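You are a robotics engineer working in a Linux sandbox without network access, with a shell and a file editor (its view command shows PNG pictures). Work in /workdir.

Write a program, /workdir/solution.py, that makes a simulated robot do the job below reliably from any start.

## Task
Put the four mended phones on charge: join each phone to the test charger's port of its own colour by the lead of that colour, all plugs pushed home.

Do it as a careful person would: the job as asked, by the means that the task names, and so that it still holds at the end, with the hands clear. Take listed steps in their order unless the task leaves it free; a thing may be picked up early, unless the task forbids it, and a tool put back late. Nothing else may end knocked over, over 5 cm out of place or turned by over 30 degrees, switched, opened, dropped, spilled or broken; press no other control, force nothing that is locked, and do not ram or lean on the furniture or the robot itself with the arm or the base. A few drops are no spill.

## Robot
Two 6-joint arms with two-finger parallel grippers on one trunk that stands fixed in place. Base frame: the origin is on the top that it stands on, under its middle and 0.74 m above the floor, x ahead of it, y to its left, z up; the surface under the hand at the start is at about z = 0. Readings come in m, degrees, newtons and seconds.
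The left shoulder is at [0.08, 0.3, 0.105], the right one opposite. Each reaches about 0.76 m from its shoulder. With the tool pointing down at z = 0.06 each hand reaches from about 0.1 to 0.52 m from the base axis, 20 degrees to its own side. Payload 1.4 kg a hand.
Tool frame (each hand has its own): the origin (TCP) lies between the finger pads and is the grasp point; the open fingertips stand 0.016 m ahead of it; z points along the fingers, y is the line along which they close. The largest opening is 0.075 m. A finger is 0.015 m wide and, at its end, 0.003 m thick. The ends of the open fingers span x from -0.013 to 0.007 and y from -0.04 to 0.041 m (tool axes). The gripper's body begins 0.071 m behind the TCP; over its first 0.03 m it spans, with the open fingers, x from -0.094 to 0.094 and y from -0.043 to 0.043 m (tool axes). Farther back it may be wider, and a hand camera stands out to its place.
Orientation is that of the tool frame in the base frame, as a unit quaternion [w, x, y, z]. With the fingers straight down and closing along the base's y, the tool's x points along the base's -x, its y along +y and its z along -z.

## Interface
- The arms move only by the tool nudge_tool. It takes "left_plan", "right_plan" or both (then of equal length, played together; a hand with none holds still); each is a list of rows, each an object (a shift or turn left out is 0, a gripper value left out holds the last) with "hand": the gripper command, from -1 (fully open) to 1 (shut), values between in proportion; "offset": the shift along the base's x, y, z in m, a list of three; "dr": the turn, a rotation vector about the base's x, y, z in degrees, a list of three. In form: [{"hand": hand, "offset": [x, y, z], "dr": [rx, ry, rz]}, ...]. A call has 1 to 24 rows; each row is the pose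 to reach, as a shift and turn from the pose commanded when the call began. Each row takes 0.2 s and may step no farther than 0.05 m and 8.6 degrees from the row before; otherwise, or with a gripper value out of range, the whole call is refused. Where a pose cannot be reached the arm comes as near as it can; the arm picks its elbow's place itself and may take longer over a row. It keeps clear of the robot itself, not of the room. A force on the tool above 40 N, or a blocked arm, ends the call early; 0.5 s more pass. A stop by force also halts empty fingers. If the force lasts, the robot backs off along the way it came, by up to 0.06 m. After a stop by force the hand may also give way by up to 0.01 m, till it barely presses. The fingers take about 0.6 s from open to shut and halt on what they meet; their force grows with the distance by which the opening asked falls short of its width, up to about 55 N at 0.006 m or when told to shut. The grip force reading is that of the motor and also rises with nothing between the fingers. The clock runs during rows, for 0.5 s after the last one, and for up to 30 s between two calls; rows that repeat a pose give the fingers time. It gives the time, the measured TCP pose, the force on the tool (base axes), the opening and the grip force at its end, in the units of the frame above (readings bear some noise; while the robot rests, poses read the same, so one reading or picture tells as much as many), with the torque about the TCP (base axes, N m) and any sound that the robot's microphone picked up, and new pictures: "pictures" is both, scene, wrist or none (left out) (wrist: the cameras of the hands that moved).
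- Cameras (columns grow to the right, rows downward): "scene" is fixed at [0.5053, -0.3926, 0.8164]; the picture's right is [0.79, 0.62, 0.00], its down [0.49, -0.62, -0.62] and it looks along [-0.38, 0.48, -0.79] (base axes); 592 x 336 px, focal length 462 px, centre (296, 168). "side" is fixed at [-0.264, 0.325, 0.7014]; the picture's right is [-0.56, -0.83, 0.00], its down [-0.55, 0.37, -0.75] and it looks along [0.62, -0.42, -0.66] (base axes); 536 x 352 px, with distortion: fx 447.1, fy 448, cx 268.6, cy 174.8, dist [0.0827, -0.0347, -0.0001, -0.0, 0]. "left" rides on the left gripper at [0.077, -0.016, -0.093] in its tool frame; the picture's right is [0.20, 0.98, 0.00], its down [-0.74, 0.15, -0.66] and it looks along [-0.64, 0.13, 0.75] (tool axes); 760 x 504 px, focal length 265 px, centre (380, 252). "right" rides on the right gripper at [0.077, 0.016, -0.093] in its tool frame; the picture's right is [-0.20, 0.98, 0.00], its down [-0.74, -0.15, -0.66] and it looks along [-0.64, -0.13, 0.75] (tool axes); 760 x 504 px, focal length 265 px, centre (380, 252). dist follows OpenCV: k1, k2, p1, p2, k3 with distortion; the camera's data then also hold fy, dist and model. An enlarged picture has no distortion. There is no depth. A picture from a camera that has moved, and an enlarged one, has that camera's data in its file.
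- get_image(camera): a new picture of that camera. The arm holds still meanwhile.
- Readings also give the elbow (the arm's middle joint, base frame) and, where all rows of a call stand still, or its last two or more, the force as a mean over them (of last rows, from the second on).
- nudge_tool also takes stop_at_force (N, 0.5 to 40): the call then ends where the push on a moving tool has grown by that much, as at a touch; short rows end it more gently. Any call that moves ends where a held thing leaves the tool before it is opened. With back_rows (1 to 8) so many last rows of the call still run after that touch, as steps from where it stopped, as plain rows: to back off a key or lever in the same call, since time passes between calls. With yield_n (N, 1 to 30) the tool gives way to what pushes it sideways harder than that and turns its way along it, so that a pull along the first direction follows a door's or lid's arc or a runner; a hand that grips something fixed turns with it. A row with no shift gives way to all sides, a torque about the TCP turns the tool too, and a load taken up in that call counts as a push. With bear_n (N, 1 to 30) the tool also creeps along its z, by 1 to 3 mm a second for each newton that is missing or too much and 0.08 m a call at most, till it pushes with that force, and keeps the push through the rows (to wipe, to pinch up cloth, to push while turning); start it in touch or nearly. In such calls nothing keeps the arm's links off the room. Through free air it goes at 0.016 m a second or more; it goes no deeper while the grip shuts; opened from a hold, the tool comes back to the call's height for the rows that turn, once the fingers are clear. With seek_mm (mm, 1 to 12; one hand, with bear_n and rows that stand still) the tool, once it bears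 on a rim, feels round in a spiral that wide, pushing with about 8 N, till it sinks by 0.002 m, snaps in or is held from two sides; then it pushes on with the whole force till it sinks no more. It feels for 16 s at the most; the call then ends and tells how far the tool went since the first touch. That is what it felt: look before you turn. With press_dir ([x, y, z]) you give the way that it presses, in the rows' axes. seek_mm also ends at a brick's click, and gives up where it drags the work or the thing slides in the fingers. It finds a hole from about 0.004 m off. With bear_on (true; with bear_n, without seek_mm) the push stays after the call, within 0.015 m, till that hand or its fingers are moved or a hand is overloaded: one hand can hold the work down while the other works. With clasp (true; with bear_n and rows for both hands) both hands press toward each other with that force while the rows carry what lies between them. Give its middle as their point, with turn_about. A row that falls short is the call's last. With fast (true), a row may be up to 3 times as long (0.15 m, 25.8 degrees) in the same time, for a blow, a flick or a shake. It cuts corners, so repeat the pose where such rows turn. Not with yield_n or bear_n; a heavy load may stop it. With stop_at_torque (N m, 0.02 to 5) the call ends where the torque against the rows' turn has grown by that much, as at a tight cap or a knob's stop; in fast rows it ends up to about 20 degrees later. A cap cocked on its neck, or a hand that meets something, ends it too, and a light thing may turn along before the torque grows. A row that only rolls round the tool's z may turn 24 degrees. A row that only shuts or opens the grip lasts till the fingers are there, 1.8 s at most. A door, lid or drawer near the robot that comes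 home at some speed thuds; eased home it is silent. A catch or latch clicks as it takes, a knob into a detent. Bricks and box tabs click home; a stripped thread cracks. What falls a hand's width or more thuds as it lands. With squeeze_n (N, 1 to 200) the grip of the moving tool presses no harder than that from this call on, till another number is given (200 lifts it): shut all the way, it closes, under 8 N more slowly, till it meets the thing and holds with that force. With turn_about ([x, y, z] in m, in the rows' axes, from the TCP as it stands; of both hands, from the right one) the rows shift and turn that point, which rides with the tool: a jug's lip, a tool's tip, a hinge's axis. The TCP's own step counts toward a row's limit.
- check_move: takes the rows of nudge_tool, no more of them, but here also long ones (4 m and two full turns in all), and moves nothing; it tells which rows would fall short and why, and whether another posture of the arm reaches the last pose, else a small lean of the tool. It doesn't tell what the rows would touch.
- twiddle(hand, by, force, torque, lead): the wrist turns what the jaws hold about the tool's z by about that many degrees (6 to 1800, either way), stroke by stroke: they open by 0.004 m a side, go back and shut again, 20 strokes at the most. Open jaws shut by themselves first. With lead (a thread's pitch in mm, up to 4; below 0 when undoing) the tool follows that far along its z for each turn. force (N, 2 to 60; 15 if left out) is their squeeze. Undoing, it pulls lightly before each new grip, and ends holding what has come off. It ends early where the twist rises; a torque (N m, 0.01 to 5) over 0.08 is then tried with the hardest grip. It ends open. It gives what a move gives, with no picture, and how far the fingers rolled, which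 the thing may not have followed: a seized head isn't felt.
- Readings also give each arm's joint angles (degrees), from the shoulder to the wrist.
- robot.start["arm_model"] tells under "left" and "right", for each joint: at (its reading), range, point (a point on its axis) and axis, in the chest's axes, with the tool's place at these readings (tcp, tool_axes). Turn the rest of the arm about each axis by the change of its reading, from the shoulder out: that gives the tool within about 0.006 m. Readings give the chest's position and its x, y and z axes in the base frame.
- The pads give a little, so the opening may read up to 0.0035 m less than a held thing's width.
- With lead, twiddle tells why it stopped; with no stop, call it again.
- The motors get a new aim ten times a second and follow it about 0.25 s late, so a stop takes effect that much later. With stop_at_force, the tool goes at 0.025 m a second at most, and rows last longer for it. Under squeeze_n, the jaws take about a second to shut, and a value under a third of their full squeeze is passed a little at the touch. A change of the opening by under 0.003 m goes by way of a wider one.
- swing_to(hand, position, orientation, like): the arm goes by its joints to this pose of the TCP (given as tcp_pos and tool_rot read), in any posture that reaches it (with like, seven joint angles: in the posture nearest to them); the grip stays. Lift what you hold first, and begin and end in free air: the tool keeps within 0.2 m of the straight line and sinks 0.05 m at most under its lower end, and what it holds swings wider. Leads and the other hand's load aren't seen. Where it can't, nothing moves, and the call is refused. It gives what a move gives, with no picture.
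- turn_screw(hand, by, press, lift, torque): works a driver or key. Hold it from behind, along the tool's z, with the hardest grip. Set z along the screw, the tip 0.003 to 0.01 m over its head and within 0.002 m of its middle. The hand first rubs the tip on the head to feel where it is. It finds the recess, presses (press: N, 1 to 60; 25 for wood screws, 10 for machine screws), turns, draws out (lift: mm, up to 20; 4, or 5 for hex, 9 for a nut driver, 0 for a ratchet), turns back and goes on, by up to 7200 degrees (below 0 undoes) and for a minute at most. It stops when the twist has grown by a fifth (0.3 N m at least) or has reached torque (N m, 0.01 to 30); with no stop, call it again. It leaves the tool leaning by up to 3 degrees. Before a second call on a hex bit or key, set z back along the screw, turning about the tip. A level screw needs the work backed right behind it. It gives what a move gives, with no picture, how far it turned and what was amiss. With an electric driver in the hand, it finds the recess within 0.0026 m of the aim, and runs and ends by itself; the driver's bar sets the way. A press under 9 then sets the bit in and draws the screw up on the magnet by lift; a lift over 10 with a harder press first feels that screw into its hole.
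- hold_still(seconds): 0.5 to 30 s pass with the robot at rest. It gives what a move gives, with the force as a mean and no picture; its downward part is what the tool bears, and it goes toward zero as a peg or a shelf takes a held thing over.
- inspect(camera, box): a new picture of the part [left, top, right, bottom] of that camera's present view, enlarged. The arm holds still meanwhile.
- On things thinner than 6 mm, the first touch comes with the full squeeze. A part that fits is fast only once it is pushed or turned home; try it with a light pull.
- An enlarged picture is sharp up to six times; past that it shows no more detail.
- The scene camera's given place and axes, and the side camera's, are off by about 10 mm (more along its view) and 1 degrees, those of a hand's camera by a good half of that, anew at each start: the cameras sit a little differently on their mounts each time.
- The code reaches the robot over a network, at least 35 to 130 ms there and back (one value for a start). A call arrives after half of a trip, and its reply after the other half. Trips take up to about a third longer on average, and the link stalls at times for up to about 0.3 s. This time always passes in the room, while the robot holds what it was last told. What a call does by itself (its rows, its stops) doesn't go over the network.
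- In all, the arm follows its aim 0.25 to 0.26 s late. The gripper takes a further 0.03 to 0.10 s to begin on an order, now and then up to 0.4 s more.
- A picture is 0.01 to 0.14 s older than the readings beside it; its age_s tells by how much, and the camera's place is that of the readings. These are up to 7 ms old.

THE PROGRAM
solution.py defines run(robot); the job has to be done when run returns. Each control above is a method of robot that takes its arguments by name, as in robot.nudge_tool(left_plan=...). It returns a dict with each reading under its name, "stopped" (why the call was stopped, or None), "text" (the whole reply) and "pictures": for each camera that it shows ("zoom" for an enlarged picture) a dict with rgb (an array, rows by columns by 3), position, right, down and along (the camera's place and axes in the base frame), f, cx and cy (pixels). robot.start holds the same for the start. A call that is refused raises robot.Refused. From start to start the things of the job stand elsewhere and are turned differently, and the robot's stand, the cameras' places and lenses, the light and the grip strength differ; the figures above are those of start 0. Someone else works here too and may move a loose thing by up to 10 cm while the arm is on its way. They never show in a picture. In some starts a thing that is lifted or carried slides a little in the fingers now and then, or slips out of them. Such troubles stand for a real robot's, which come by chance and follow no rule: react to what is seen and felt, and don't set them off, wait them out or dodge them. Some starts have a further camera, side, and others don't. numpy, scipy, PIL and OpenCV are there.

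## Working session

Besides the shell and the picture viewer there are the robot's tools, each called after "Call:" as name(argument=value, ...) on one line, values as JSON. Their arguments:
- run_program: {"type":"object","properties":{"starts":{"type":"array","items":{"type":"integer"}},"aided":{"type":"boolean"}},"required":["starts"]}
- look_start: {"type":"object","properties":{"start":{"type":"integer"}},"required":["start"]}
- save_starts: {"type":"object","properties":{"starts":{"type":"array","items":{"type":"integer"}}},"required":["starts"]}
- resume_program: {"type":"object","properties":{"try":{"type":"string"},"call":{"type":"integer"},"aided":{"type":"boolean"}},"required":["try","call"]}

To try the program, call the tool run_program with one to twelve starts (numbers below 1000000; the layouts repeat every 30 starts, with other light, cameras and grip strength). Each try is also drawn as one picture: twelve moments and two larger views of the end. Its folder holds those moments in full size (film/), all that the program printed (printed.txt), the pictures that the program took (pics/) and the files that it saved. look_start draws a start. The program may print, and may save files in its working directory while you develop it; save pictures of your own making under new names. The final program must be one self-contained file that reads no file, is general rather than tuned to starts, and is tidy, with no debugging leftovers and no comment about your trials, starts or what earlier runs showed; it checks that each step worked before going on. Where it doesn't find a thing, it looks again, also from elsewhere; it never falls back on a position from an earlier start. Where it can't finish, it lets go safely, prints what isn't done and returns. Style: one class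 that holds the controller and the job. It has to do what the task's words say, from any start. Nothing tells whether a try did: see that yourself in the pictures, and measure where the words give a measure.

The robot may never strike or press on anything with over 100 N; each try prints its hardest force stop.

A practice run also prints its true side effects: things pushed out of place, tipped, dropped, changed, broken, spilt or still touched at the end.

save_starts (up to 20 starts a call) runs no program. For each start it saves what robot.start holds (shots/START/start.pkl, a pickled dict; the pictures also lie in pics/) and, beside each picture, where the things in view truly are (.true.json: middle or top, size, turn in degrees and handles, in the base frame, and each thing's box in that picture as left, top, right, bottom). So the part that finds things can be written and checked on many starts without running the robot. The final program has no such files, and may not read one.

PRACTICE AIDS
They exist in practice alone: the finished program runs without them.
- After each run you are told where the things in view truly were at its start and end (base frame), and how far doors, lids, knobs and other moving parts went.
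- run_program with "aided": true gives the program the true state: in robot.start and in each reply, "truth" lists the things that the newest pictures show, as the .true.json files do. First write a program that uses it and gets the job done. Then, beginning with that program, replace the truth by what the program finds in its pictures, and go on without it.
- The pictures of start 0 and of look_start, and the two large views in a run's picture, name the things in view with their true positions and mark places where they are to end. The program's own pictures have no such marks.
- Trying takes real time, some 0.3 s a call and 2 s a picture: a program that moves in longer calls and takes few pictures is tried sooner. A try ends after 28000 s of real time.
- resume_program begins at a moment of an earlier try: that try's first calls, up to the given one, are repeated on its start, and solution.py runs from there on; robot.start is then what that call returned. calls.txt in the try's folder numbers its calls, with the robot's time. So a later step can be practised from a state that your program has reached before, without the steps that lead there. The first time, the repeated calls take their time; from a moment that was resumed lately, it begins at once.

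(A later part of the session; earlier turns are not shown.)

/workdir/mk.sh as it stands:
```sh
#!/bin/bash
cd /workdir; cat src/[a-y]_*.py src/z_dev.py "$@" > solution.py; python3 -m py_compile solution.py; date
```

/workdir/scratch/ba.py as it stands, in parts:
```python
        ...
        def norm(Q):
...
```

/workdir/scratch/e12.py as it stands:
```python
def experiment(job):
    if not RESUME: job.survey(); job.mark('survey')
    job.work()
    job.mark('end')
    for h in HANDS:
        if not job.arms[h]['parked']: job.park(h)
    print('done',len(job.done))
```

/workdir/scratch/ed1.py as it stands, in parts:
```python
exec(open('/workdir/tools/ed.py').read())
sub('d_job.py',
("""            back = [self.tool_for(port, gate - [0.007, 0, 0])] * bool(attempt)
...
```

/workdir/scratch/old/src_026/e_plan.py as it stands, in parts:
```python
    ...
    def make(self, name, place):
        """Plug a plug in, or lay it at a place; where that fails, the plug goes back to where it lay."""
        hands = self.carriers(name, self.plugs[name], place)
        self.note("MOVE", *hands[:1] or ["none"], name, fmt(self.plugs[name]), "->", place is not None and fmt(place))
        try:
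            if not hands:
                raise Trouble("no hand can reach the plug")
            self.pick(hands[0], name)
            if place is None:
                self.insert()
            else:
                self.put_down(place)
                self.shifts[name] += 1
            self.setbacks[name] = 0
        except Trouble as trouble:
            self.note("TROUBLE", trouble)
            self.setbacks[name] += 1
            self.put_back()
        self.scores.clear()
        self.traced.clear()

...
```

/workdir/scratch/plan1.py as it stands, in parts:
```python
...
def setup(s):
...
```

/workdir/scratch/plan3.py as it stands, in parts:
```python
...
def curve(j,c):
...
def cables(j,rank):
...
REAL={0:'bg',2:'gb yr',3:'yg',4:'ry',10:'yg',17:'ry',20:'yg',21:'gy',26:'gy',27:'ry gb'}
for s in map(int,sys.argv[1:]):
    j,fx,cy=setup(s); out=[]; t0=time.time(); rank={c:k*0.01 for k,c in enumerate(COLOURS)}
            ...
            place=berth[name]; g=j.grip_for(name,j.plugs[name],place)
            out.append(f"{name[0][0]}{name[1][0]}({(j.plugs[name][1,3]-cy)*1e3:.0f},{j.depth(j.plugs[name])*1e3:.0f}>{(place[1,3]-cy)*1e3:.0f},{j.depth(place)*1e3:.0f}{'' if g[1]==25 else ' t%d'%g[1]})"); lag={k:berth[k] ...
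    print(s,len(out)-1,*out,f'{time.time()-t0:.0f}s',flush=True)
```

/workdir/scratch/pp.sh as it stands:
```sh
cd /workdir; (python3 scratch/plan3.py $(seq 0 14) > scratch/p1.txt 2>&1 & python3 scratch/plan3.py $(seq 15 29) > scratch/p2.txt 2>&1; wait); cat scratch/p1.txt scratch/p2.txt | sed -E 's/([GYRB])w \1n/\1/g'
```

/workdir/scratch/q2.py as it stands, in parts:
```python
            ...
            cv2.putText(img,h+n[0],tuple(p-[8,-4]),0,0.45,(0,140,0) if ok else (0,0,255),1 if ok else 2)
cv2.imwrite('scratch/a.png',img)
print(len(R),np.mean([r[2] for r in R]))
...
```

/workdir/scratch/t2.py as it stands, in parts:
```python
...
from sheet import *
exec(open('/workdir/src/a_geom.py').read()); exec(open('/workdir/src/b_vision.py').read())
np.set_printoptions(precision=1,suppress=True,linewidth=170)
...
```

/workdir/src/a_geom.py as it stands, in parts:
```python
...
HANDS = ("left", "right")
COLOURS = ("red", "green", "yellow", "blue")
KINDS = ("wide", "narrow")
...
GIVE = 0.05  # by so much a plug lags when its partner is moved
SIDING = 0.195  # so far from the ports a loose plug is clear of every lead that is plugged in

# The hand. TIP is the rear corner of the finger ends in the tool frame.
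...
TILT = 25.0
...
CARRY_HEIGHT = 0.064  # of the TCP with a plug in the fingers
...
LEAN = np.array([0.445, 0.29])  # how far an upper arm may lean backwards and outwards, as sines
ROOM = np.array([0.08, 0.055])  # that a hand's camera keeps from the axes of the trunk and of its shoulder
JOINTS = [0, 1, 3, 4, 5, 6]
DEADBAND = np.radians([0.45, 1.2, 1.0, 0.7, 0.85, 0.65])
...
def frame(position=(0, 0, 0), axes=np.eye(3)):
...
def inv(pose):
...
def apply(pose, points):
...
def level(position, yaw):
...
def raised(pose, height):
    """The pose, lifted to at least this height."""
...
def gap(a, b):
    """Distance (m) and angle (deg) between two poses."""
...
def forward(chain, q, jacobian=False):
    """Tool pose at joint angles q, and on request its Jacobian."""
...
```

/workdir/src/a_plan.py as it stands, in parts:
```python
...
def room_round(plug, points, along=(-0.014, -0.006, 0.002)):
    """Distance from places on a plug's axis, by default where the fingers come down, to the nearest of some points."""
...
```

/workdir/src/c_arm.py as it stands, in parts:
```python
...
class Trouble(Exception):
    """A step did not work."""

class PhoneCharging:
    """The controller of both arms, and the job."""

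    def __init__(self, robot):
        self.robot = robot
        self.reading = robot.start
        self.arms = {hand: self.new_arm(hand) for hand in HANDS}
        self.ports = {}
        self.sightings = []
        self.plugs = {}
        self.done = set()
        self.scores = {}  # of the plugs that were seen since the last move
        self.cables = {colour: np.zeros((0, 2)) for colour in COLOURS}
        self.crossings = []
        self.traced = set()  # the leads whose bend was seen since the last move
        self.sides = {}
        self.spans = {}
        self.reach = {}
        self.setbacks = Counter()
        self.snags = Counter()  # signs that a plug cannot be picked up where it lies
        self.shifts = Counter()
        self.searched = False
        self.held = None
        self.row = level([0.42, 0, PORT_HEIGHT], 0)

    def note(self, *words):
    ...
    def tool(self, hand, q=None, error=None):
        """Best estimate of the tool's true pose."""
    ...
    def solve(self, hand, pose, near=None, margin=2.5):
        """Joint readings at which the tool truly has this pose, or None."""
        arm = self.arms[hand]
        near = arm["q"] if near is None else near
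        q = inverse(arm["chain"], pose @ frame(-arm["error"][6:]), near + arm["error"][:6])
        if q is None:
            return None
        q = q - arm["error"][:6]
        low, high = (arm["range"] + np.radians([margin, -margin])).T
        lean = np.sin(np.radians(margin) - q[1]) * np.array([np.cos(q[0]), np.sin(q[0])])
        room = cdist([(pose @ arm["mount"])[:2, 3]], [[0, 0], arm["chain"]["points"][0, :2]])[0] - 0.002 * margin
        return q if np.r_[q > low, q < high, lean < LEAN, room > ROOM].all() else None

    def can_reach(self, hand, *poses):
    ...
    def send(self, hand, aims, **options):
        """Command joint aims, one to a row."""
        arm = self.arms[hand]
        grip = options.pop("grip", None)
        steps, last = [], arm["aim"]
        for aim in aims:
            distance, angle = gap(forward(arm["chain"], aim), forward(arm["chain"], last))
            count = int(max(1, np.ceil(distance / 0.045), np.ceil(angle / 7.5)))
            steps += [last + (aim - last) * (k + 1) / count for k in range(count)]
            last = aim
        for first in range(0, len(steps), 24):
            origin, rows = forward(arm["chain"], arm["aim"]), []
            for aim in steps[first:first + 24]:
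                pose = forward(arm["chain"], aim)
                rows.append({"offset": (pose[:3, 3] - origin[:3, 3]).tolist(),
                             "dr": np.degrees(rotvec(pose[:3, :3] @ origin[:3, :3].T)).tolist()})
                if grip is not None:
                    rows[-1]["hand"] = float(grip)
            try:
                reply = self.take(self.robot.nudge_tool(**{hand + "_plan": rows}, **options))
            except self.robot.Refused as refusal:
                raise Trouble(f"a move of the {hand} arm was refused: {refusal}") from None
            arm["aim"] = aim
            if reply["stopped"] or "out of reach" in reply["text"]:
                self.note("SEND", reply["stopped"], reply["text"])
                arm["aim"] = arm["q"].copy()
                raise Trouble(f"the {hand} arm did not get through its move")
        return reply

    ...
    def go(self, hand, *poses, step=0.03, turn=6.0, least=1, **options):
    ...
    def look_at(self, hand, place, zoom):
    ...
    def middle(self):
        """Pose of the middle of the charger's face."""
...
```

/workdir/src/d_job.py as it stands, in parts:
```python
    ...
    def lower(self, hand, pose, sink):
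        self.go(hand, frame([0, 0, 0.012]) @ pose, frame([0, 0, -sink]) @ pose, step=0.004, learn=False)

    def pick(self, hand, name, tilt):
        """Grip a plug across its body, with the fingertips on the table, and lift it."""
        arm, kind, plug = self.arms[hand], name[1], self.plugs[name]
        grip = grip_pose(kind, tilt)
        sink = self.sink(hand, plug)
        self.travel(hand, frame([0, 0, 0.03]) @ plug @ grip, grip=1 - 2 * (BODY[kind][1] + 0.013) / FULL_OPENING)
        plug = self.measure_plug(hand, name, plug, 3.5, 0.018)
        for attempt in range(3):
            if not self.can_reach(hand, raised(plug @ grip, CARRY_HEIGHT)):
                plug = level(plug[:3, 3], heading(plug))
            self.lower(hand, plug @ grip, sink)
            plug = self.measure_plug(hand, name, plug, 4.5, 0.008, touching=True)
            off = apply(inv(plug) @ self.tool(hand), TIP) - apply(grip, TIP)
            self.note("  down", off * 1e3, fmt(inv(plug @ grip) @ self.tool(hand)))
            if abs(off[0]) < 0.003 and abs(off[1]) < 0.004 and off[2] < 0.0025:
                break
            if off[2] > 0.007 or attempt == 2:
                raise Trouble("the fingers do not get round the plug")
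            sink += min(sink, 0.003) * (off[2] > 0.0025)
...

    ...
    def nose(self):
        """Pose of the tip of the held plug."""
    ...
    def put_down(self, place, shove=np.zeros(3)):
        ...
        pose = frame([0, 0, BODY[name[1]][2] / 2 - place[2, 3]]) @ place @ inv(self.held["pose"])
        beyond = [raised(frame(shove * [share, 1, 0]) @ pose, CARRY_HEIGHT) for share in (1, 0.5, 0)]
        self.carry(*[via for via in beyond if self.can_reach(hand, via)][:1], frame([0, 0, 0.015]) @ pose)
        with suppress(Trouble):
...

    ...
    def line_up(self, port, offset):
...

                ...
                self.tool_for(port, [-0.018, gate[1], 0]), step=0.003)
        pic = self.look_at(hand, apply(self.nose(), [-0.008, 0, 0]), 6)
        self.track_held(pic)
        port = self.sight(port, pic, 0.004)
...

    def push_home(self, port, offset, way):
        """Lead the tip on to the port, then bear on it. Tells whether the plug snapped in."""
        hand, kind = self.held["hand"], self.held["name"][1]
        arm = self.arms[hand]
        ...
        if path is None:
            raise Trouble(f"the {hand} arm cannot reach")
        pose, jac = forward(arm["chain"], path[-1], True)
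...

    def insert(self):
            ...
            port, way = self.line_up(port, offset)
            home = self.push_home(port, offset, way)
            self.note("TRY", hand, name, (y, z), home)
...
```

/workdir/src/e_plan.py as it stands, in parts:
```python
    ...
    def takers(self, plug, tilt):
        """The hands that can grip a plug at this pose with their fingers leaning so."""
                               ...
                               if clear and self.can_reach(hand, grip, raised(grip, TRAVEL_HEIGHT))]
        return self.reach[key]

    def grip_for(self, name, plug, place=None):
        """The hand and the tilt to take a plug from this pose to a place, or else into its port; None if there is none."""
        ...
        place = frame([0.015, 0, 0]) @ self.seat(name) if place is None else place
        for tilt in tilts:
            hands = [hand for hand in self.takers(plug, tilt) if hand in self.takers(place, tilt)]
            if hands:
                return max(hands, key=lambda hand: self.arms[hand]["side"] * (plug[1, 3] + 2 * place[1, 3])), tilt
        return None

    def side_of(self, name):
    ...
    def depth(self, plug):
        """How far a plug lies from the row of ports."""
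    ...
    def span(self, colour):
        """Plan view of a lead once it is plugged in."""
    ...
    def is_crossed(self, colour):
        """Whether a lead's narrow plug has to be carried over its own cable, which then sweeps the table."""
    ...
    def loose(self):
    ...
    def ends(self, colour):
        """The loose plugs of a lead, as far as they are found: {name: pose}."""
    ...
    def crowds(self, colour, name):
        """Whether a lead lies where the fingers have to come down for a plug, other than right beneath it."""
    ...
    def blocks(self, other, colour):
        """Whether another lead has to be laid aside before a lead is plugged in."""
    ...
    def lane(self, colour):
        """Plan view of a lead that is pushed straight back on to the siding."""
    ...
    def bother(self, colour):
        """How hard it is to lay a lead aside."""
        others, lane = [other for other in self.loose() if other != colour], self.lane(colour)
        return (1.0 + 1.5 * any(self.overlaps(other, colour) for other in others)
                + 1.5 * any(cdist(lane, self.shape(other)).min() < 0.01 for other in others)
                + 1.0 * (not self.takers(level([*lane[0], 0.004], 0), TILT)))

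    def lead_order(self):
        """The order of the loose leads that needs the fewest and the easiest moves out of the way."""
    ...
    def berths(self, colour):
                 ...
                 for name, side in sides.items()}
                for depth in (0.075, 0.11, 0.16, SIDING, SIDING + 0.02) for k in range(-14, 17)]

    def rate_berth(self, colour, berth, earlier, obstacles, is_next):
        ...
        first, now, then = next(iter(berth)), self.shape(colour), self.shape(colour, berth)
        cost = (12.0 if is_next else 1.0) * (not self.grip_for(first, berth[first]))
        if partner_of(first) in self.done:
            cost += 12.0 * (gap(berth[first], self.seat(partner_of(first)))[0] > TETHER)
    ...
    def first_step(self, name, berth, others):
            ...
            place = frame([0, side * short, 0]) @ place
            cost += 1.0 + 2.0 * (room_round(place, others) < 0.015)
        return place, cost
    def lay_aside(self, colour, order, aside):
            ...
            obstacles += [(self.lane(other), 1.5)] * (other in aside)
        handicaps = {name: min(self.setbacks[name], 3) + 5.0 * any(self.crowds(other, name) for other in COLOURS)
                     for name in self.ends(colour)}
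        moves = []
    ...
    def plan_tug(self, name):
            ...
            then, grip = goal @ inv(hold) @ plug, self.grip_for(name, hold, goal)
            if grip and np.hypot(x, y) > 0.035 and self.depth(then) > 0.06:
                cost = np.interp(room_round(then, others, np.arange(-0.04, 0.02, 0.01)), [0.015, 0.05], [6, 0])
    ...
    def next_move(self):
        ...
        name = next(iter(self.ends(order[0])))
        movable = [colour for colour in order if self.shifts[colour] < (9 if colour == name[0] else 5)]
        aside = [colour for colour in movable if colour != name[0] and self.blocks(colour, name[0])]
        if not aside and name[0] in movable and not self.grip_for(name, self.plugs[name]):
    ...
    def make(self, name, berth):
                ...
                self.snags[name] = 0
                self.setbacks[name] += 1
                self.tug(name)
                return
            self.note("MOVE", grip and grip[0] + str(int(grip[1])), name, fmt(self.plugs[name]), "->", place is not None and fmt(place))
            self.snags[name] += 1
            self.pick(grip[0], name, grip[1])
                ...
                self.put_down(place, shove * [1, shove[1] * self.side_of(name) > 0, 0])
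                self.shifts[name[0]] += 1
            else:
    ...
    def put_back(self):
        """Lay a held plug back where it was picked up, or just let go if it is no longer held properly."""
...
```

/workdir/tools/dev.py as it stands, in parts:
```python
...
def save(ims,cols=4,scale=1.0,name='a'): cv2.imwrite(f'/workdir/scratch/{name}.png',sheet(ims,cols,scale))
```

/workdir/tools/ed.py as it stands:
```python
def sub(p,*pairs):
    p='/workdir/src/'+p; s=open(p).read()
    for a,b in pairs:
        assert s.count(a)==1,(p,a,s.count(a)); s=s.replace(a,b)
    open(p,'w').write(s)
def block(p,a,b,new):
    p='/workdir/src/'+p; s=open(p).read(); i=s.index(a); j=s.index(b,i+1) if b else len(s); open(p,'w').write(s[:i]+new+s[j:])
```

```bash
cd /workdir && cat > scratch/ed2.py <<'E'
exec(open('/workdir/tools/ed.py').read())
sub('a_geom.py',
("ROOM = np.array([0.08, 0.055])  # that a hand's camera keeps from the axes of the trunk and of its shoulder\n",
 "# What a hand's camera (first row) and its TCP keep from the axes of the trunk, of its own shoulder and of the other.\n"
 "ROOM = np.array([[0.08, 0.088, 0.10], [0.08, 0.13, 0.19]])\nSHOULDER_HEIGHT = 0.10\n"),
("SIDING = 0.195  # so far from the ports a loose plug is clear of every lead that is plugged in\n",
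 "SIDING = 0.195  # so far from the ports a loose plug is clear of every lead that is plugged in\n"
 "BENCH = 0.29  # so far to either side of the charger the arms have room to put things down\n"))
sub('c_arm.py',
('''        room = cdist([(pose @ arm["mount"])[:2, 3]], [[0, 0], arm["chain"]["points"][0, :2]])[0] - 0.002 * margin
        return q if np.r_[q > low, q < high, lean < LEAN, room > ROOM].all() else None
''','''        shoulder, points = arm["chain"]["points"][0, :2], apply(forward(arm["chain"], q), [arm["mount"][:3, 3], [0] * 3])
        room = cdist(points[:, :2], [[0, 0], shoulder, shoulder * [1, -1]])
        room[:, 1] = np.hypot(room[:, 1], np.maximum(points[:, 2] - SHOULDER_HEIGHT, 0))
        return q if np.r_[q > low, q < high, lean < LEAN].all() and (room > ROOM + 0.002 * margin).all() else None
'''),
('''class PhoneCharging:
''','''class Blocked(Trouble):
    """An arm did not get where it was sent."""


class PhoneCharging:
'''),
('raise Trouble(f"the {hand} arm did not get through its move")','raise Blocked(f"the {hand} arm did not get through its move")'),
('raise Trouble(f"the {hand} arm cannot reach")','raise Blocked(f"the {hand} arm cannot reach")'),
('        self.reach = {}\n','        self.reach = {}\n        self.barred = []  # (hand, pose of a plug) where that hand did not get to\n'),
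)
sub('d_job.py',
('''        self.go(hand, frame([0, 0, 0.012]) @ pose, frame([0, 0, -sink]) @ pose, step=0.004, learn=False)
''','''        """Bring the fingertips straight down on to the table, once they stand right over their place."""
        hover = frame([0, 0, 0.014]) @ pose
        for _ in range(3):
            self.go(hand, frame([0, 0, 0.008]) @ hover, hover, step=0.004)
            self.note("  hover", (self.tool(hand) - hover)[:3, 3] * 1e3)
            if np.linalg.norm((self.tool(hand) - hover)[:2, 3]) < 0.0022:
                break
        self.go(hand, frame([0, 0, -sink]) @ pose, step=0.004, learn=False)
        self.note("  landed", (self.tool(hand) - pose)[:3, 3] * 1e3)
'''),
("if abs(off[0]) < 0.003 and abs(off[1]) < 0.004 and off[2] < 0.0025:",
 "if -0.003 - 0.001 * attempt < off[0] < 0.003 and abs(off[1]) < 0.004 + 0.0007 * attempt and off[2] < 0.0025:"),
('''        beyond = [raised(frame(shove * [share, 1, 0]) @ pose, CARRY_HEIGHT) for share in (1, 0.5, 0)]
''','''        aside = apply(inv(self.middle()), place[:3, 3])[1]
        across = np.clip(aside + shove[1], -BENCH, BENCH) - aside if shove[1] else 0.0
        beyond = [raised(frame([shove[0] * share, across, 0]) @ pose, CARRY_HEIGHT) for share in (1, 0.5, 0)]
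'''),
('''    def push_home(self, port, offset, way):
        """Lead the tip on to the port, then bear on it. Tells whether the plug snapped in."""
''','''    def push_home(self, port, offset, way, regardless):
        """Lead the tip on to the port, then bear on it unless it has dropped below it. Tells whether it snapped in."""
'''),
('''        self.look_at(hand, apply(self.nose(), [-0.008, 0, 0]), 6)
        path = self.plan''','''        if (inv(port) @ self.nose())[2, 3] < -0.0023 and not regardless:
            return False
        path = self.plan'''),
("home = self.push_home(port, offset, way)","home = self.push_home(port, offset, way, attempt > 2)"),
)
sub('e_plan.py',
('''        return self.reach[key]
''','''        barred = [hand for hand, place in self.barred if gap(plug, place)[0] < 0.02]
        return [hand for hand in self.reach[key] if hand not in barred]
'''),
('''        for tilt in tilts:
            hands = [hand for hand in self.takers(plug, tilt) if hand in self.takers(place, tilt)]
            if hands:
                return max(hands, key=lambda hand: self.arms[hand]["side"] * (plug[1, 3] + 2 * place[1, 3])), tilt
        return None
''','''        y = (plug[1, 3] + 2 * place[1, 3]) / 3
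        grips = sorted(product(HANDS, tilts), key=lambda grip: -self.arms[grip[0]]["side"] * y - 0.008 * grip[1])
        return next(((hand, tilt) for hand, tilt in grips
                     if hand in self.takers(plug, tilt) and hand in self.takers(place, tilt)), None)
'''),
("for k in range(-14, 17)]","for k in range(-14, 15)]"),
('''        cost = (12.0 if is_next else 1.0) * (not self.grip_for(first, berth[first]))
''','''        cost = sum((weight if is_next else 0.5) * (not self.grip_for(first, frame([-spare, 0, 0]) @ berth[first]))
                   for spare, weight in ((0.0, 9.0), (0.018, 3.0)))
'''),
("cost += 1.0 + 2.0 * (room_round(place, others) < 0.015)","cost += 2.5 + 2.0 * (room_round(place, others) < 0.015)"),
("handicaps = {name: min(self.setbacks[name], 3) + 5.0 * any(self.crowds(other, name) for other in COLOURS)\n                     for name in self.ends(colour)}",
 "handicaps = {name: min(self.setbacks[name], 3) + 1.0 * self.shifts[name]\n                     + 5.0 * any(self.crowds(other, name) for other in COLOURS) for name in self.ends(colour)}"),
("movable = [colour for colour in order if self.shifts[colour] < (9 if colour == name[0] else 5)]",
 "movable = [colour for colour in order\n                   if sum(self.shifts[colour, kind] for kind in KINDS) < (9 if colour == name[0] else 5)]"),
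("self.shifts[name[0]] += 1","self.shifts[name] += 1"),
("if grip and np.hypot(x, y) > 0.035 and self.depth(then) > 0.06:","if grip and np.hypot(x, y) > 0.035 and self.depth(then) > 0.06 and abs((goal - self.middle())[1, 3]) < BENCH:"),
('''            self.setbacks[name] += 1
            self.put_back()
''','''            self.setbacks[name] += 1
            if isinstance(trouble, Blocked) and grip and (berth or not self.held):
                self.barred.append((grip[0], place if self.held else self.plugs[name]))
            self.put_back()
'''),
)
E
python3 scratch/ed2.py && sed -i 's/j.shifts\[name\[0\]\]+=1/j.shifts[name]+=1/' scratch/plan3.py && time bash scratch/pp.sh
```

```text
0 12 ['b/g'] yn(74,98>72,195 t12) rw(141,108>90,195 t12) bn(-145,137>-216,215 t0) G Y rn(162,195>126,195 t0) R B 7s
1 12 [] rw(209,60>198,195 t12) yn(89,63>144,195 t12) G B Y rn(270,195>252,215 t0) rw(180,215>144,195 t12) R 7s
2 12 ['g/b'] yn(96,80>108,195) rw(174,58>180,195 t12) Gw gn(-119,-22>-18,75) Gn B Y rn(252,195>216,195 t0) R 8s
3 11 ['y/g'] rw(171,57>162,195 t12) yw(29,52>18,215) G B Y rn(234,195>198,195 t12) R 8s
4 11 ['r/y'] bn(-209,148>-216,195 t12) gw(-13,60>-18,195) rw(139,146>173,75) Y R G B 7s
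5 10 [] yw(64,82>18,195) rw(134,24>126,195) G B Y R 5s
6 9 [] yw(90,21>108,195) G B Y R 3s
7 10 [] bw(-148,94>-144,195) gw(-15,78>-18,195) Y R G B 4s
8 10 [] bn(-195,154>-216,215 t12) gw(-38,64>-36,195) Y R G B 4s
9 12 [] bn(-132,57>-288,195 t0) gw(-40,101>-36,195) Yw yn(122,-1>126,110) Yn R G bw(-216,195>-162,195 t12) B 6s
10 10 [] bw(-169,56>-162,195 t12) gw(-61,93>-36,215) Y R G B 6s
11 12 [] yw(46,79>36,195) rw(205,59>198,195 t12) G B Y rn(270,195>252,215 t0) rw(180,215>144,195 t12) R 6s
12 11 [] bn(-244,101>-252,195 t0) gn(-89,94>-90,195 t12) Y rw(162,111>162,75 t12) R G B 6s
13 10 [] yw(91,26>108,195) G B yn(180,195>143,195 t0) Y R 3s
14 10 [] bn(-225,130>-234,195 t0) gw(-6,93>0,195 t12) Y R G B 4s
15 11 [] bw(-206,58>-198,195) gw(-80,67>-72,195) Yw yn(72,-20>36,110) Yn R G B 4s
16 10 [] gw(-13,83>-0,195) Yw yn(122,-2>126,110) Yn R G B 3s
17 11 ['r/y'] gw(-47,65>-18,195) bw(-167,69>-180,195) rn(229,103>288,75 t12) Y R G B 6s
18 10 [] bn(-215,140>-216,195 t12) gw(-34,68>-36,195) Y R G B 5s
19 12 [] yw(50,31>36,195) rw(154,133>90,195 t12) G B rn(162,195>126,195 t0) rw(54,195>-180,195 t12) Y R 7s
20 10 ['y/g'] rn(207,60>216,195 t12) yn(19,124>90,215) G B Y R 5s
21 10 ['g/y'] gw(-18,92>-36,215) bw(-204,40>-162,195 t12) Y R G B 5s
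22 11 [] yw(32,99>36,195) rw(146,69>162,195 t12) G B Y rn(234,195>198,195 t12) R 6s
23 10 [] rn(220,47>216,195 t12) yn(62,99>90,215) G B Y R 4s
24 9 [] yw(11,39>-0,195) G B Y R 3s
25 11 [] rn(210,98>216,195 t0) yw(43,35>54,195 t12) G B Y rw(144,195>108,195 t12) R 5s
26 9 ['g/y'] gn(-88,97>-108,195) Y R G B 4s
27 10 ['r/y', 'g/b'] rw(68,103>105,195) yw(33,78>-18,195) G B Y R 3s
28 12 [] yw(66,61>54,195) rw(215,44>216,195 t12) G B Y rn(288,195>252,195 t0) rw(180,195>144,195 t12) R 5s
29 10 [] bw(-133,105>-144,195) gw(-25,42>-36,215) Y R G B 3s
real	1m23.803s
user	2m33.001s
sys	0m0.259s
```

```bash
cd /workdir && cat > scratch/ed3.py <<'E'
exec(open('/workdir/tools/ed.py').read())
sub('e_plan.py',
("handicaps = {name: min(self.setbacks[name], 3) + 1.0 * self.shifts[name]\n",
 "handicaps = {name: min(self.setbacks[name], 3) + 1.5 * max(self.shifts[name] - 1, 0)\n"),
)
E
python3 scratch/ed3.py && time bash scratch/pp.sh | grep -E "^(0|1|2|3|11|12|13|14|17|19|22|25|28) "
```

```text
0 12 ['b/g'] yn(74,98>72,195 t12) rw(141,108>90,195 t12) bn(-145,137>-216,215 t0) G Y rw(90,195>54,195 t12) R B 7s
1 11 [] rw(209,60>198,195 t12) yn(89,63>144,195 t12) G B Y rw(198,195>144,195 t12) R 7s
2 12 ['g/b'] yn(96,80>108,195) rw(174,58>180,195 t12) Gw gn(-119,-22>-18,75) Gn B Y rw(180,195>144,195 t12) R 7s
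3 11 ['y/g'] rw(171,57>162,195 t12) yw(29,52>18,215) G B Y rn(234,195>198,195 t12) R 5s
11 11 [] yw(46,79>36,195) rw(205,59>198,195 t12) G B Y rw(198,195>144,195 t12) R 5s
12 11 [] bn(-244,101>-252,195 t0) gn(-89,94>-90,195 t12) Y rw(162,111>162,75 t12) R G B 5s
13 11 [] yw(91,26>108,195) G B yw(108,195>-144,215 t0) yn(-72,215>-54,195) Y R 4s
14 10 [] bn(-225,130>-234,195 t0) gw(-6,93>0,195 t12) Y R G B 3s
17 11 ['r/y'] gw(-47,65>-18,195) bw(-167,69>-180,195) rn(229,103>288,75 t12) Y R G B 7s
19 12 [] yw(50,31>36,195) rw(154,133>90,195 t12) G B rn(162,195>126,195 t0) rw(54,195>-180,195 t12) Y R 7s
22 11 [] yw(32,99>36,195) rw(146,69>162,195 t12) G B Y rn(234,195>198,195 t12) R 5s
25 11 [] rn(210,98>216,195 t0) yw(43,35>54,195 t12) G B Y rw(144,195>108,195 t12) R 6s
28 11 [] yw(66,61>54,195) rw(215,44>216,195 t12) G B Y rw(216,195>144,195 t12) R 5s
real	1m14.293s
user	2m23.250s
sys	0m0.210s
```

```bash
cd /workdir && cat > scratch/plan4.py <<'E'
exec(open('/workdir/scratch/plan3.py').read().split("for s in map")[0])
import matplotlib; matplotlib.use('Agg'); import matplotlib.pyplot as plt
fig,ax=plt.subplots(2,4,figsize=(16,6.4))
for a,s in zip(ax.ravel(),map(int,sys.argv[1:])):
    j,fx,cy=setup(s); rank={c:k*0.01 for k,c in enumerate(COLOURS)}
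    for p in REAL.get(s,'').split():
        for c in COLOURS: rank[c]+=c[0]==p[0]
    cables(j,rank); j.crossings=[x for x in j.crossings if x[0][0]+x[1][0] in REAL.get(s,'')]
    print(s,fx,cy,{c:j.bother(c) for c in COLOURS},[a_[0]+'>'+b[0] for a_,b in permutations(COLOURS,2) if j.blocks(a_,b)],[c for c in COLOURS if j.is_crossed(c)],j.lead_order())
    for x in np.arange(0.15,fx-0.03,0.02):
        for y in np.arange(cy-0.3,cy+0.31,0.02):
            p=level([x,y,0.004],0); n=sum(bool(j.takers(p,t)) for t in (25,12.5,0))
            a.plot(-y,x,'s',ms=5,color=['0.3','0.6','0.8','0.95'][3 if j.takers(p,25) else n])
    for c in COLOURS:
        P,cv=curve(j,c); col={'yellow':'orange'}.get(c,c); a.plot(-cv[:,1],cv[:,0],color=col); a.plot(-P[0][1,3],P[0][0,3],'o',color=col); sp=j.span(c); a.plot(-sp[:,1],sp[:,0],':',color=col)
    a.set_aspect('equal'); a.set_title(str(s))
plt.tight_layout(); plt.savefig('scratch/a.png',dpi=90)
E
python3 scratch/plan4.py 0 12 13 14 17 19 25 1
```

```text
Traceback (most recent call last):
  File "/workdir/scratch/plan4.py", line 2, in <module>
    import matplotlib; matplotlib.use('Agg'); import matplotlib.pyplot as plt
    ^^^^^^^^^^^^^^^^^
ModuleNotFoundError: No module named 'matplotlib'
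```

View /workdir/scratch/a.png

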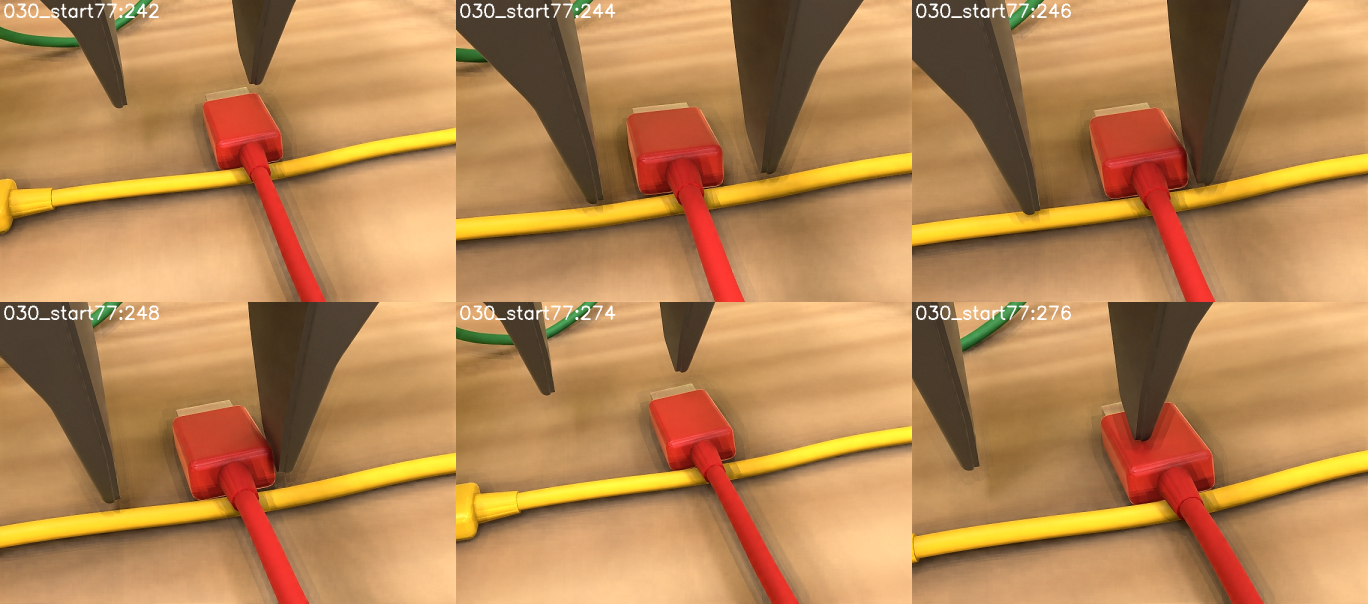

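```bash
cd /workdir && cat > scratch/plan4.py <<'E'
exec(open('/workdir/scratch/plan3.py').read().split("for s in map")[0])
ims=[]; COL={'red':(0,0,255),'green':(0,160,0),'yellow':(0,190,230),'blue':(255,60,0)}
for s in map(int,sys.argv[1:]):
    j,fx,cy=setup(s); rank={c:k*0.01 for k,c in enumerate(COLOURS)}
    for p in REAL.get(s,'').split():
        for c in COLOURS: rank[c]+=c[0]==p[0]
    cables(j,rank); j.crossings=[x for x in j.crossings if x[0][0]+x[1][0] in REAL.get(s,'')]
    print(s,fx,cy,{c:j.bother(c) for c in COLOURS},[a_[0]+'>'+b[0] for a_,b in permutations(COLOURS,2) if j.blocks(a_,b)],[c for c in COLOURS if j.is_crossed(c)],j.lead_order())
    im=np.full((260,480,3),255,np.uint8); px=lambda p:np.c_[(cy+0.34-np.atleast_2d(p)[:,1])*700,(fx+0.02-np.atleast_2d(p)[:,0])*700].astype(np.int32)
    for x in np.arange(fx-0.235,fx-0.03,0.02):
        for y in np.arange(cy-0.3,cy+0.31,0.02):
            p=level([x,y,0.004],0); n=sum(bool(j.takers(p,t)) for t in (25,12.5,0)); u=px([x,y])[0]
            g=[80,150,200,240][3 if j.takers(p,25) else n]; cv2.rectangle(im,tuple(u-6),tuple(u+6),(g,g,g),-1)
    for c in COLOURS:
        P,cv=curve(j,c); cv2.polylines(im,[px(cv)],False,COL[c],2); cv2.circle(im,tuple(px(P[0][:2,3])[0]),6,COL[c],-1); cv2.polylines(im,[px(j.span(c))],False,COL[c],1)
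    cv2.putText(im,str(s),(5,25),0,0.8,(0,0,0),2); ims.append(im)
save(ims,3,1.0)
E
python3 scratch/plan4.py 0 12 13 14 17 19 25 1 28
```

```text
0 0.385 0.060000000000000026 {'red': 2.0, 'green': 4.0, 'yellow': 1.0, 'blue': 1.0} ['r>g', 'g>y', 'g>b', 'y>r', 'y>g', 'b>g', 'b>y'] ['green', 'yellow'] ('green', 'yellow', 'red', 'blue')
12 0.385 0.060000000000000026 {'red': 2.0, 'green': 2.0, 'yellow': 2.0, 'blue': 1.0} ['r>g', 'g>y', 'g>b', 'y>r', 'y>g', 'y>b', 'b>y'] ['green', 'yellow'] ('yellow', 'red', 'green', 'blue')
13 0.385 0.010000000000000009 {'red': 2.0, 'green': 2.0, 'yellow': 2.5, 'blue': 1.0} ['g>y', 'g>b', 'y>r', 'y>g', 'b>y'] ['green', 'yellow'] ('green', 'blue', 'yellow', 'red')
14 0.385 0.060000000000000026 {'red': 2.0, 'green': 1.0, 'yellow': 1.0, 'blue': 1.0} ['r>g', 'g>y', 'g>b', 'y>r', 'y>g', 'b>y'] ['green', 'yellow'] ('yellow', 'red', 'green', 'blue')
17 0.385 0.11000000000000001 {'red': 3.5, 'green': 1.0, 'yellow': 3.5, 'blue': 1.0} ['r>g', 'r>y', 'g>y', 'g>b', 'y>r', 'y>g', 'b>y'] ['green', 'yellow'] ('yellow', 'red', 'green', 'blue')
19 0.385 0.060000000000000026 {'red': 2.0, 'green': 2.0, 'yellow': 1.0, 'blue': 1.0} ['r>g', 'g>y', 'g>b', 'y>r', 'y>g', 'b>y'] ['green', 'yellow'] ('green', 'blue', 'yellow', 'red')
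25 0.385 0.010000000000000009 {'red': 2.0, 'green': 1.0, 'yellow': 1.0, 'blue': 2.0} ['r>g', 'g>y', 'g>b', 'y>r', 'y>g', 'b>y'] ['green', 'yellow'] ('green', 'blue', 'yellow', 'red')
1 0.435 0.010000000000000009 {'red': 2.0, 'green': 1.0, 'yellow': 1.0, 'blue': 2.0} ['r>g', 'g>y', 'g>b', 'y>r', 'y>g', 'b>y'] ['green', 'yellow'] ('green', 'blue', 'yellow', 'red')
28 0.435 0.010000000000000009 {'red': 2.0, 'green': 1.0, 'yellow': 1.0, 'blue': 2.0} ['r>g', 'g>y', 'g>b', 'y>r', 'y>g', 'b>y'] ['green', 'yellow'] ('green', 'blue', 'yellow', 'red')
```

View /workdir/scratch/a.png

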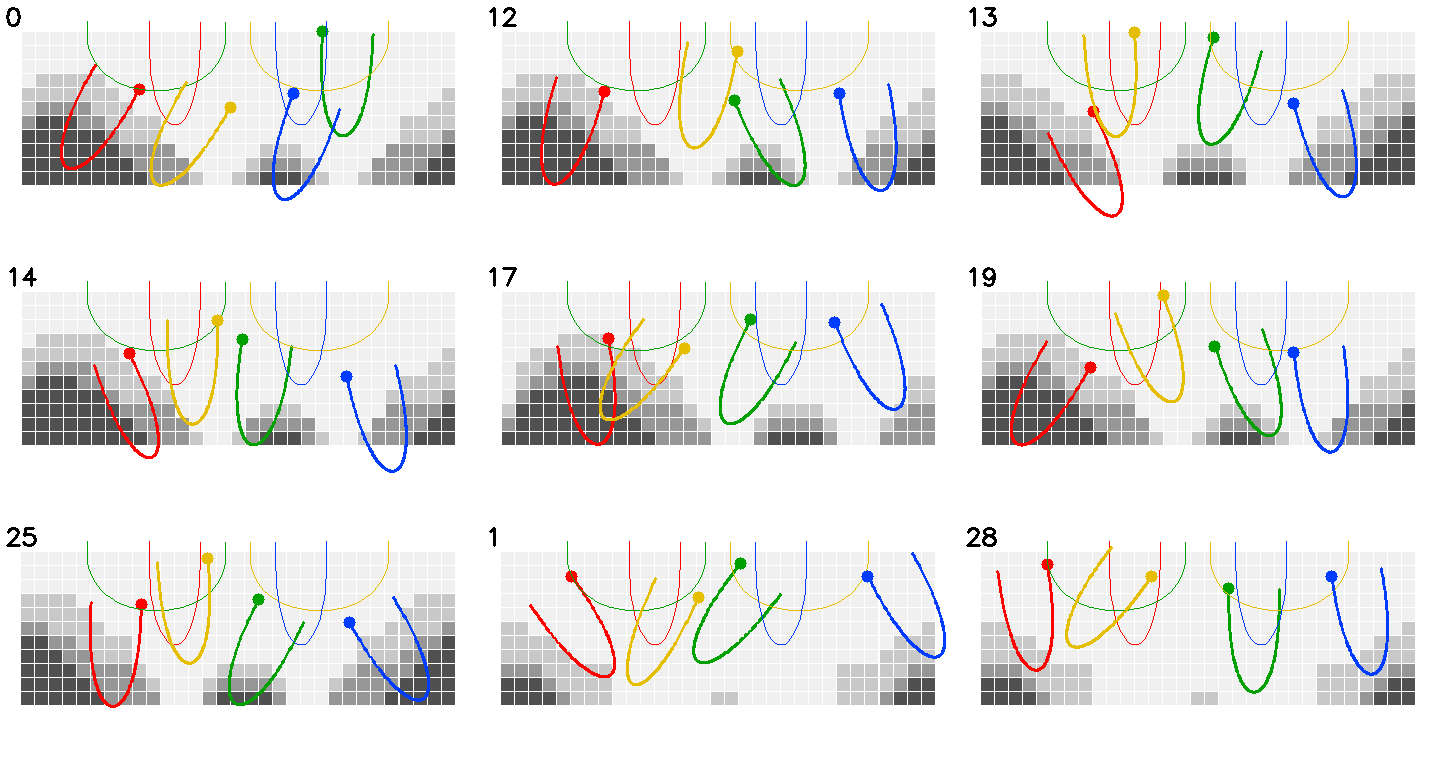

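```bash
cd /workdir && cat > scratch/ed3.py <<'E'
exec(open('/workdir/tools/ed.py').read())
sub('e_plan.py',
("                + 1.0 * (not self.takers(level([*lane[0], 0.004], 0), TILT)))",
 "                + 1.0 * (not self.takers(wide, TILT)) + 1.2 * (not self.takers(wide, 0) or not self.takers(narrow, 0)))"),
("        others, lane = [other for other in self.loose() if other != colour], self.lane(colour)\n",
 "        others, lane = [other for other in self.loose() if other != colour], self.lane(colour)\n"
 "        wide, narrow = (level([*end, 0.004], 0) for end in lane[[0, -1]])\n"),
)
E
python3 scratch/ed3.py && time bash scratch/pp.sh | grep -E "^(0|1|2|3|9|11|12|13|14|17|19|22|25|28) "
```

```text
0 10 ['b/g'] bw(-79,114>0,195) gw(-121,25>-126,195) Y R G B 5s
1 10 [] gw(-32,42>-18,195) bw(-214,61>-162,195 t12) Y R G B 4s
2 12 ['g/b'] yn(96,80>108,195) rw(174,58>180,195 t12) Gw gn(-119,-22>-18,75) Gn B Y rw(180,195>144,195 t12) R 6s
3 11 ['y/g'] rw(171,57>162,195 t12) yw(29,52>18,215) G B Y rn(234,195>198,195 t12) R 6s
9 12 [] bn(-132,57>-288,195 t0) gw(-40,101>-36,195) Yw yn(122,-1>126,110) Yn R G bw(-216,195>-162,195 t12) B 5s
11 10 [] gw(-18,87>-18,195) bw(-208,61>-162,195 t12) Y R G B 4s
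12 11 [] bn(-244,101>-252,195 t0) gn(-89,94>-90,195 t12) Y rw(162,111>162,75 t12) R G B 5s
13 11 [] yw(91,26>108,195) G B yw(108,195>-144,215 t0) yn(-72,215>-54,195) Y R 4s
14 10 [] bn(-225,130>-234,195 t0) gw(-6,93>0,195 t12) Y R G B 3s
17 11 ['r/y'] gw(-47,65>-18,195) bw(-167,69>-180,195) rn(229,103>288,75 t12) Y R G B 5s
19 12 [] bn(-208,104>-234,195 t0) gn(-92,79>-90,195 t12) Yw yn(118,16>90,75) Yn rw(154,133>144,110 t12) R G B 5s
22 11 [] yw(32,99>36,195) rw(146,69>162,195 t12) G B Y rn(234,195>198,195 t12) R 5s
25 11 [] rn(210,98>216,195 t0) yw(43,35>54,195 t12) G B Y rw(144,195>108,195 t12) R 5s
28 11 [] yw(66,61>54,195) rw(215,44>216,195 t12) G B Y rw(216,195>144,195 t12) R 5s
real	1m5.241s
user	2m5.496s
sys	0m0.226s
```

```bash
cd /workdir && ./mk.sh scratch/e12.py && cat tools/*.sh 2>/dev/null | head -20; ls tools
```

```text
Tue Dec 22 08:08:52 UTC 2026
dev.py
ed.py
ins.py
mv.py
ov.py
plib.py
plot.py
sheet.py
show.py
sm.py
sn.py
v0.py
```

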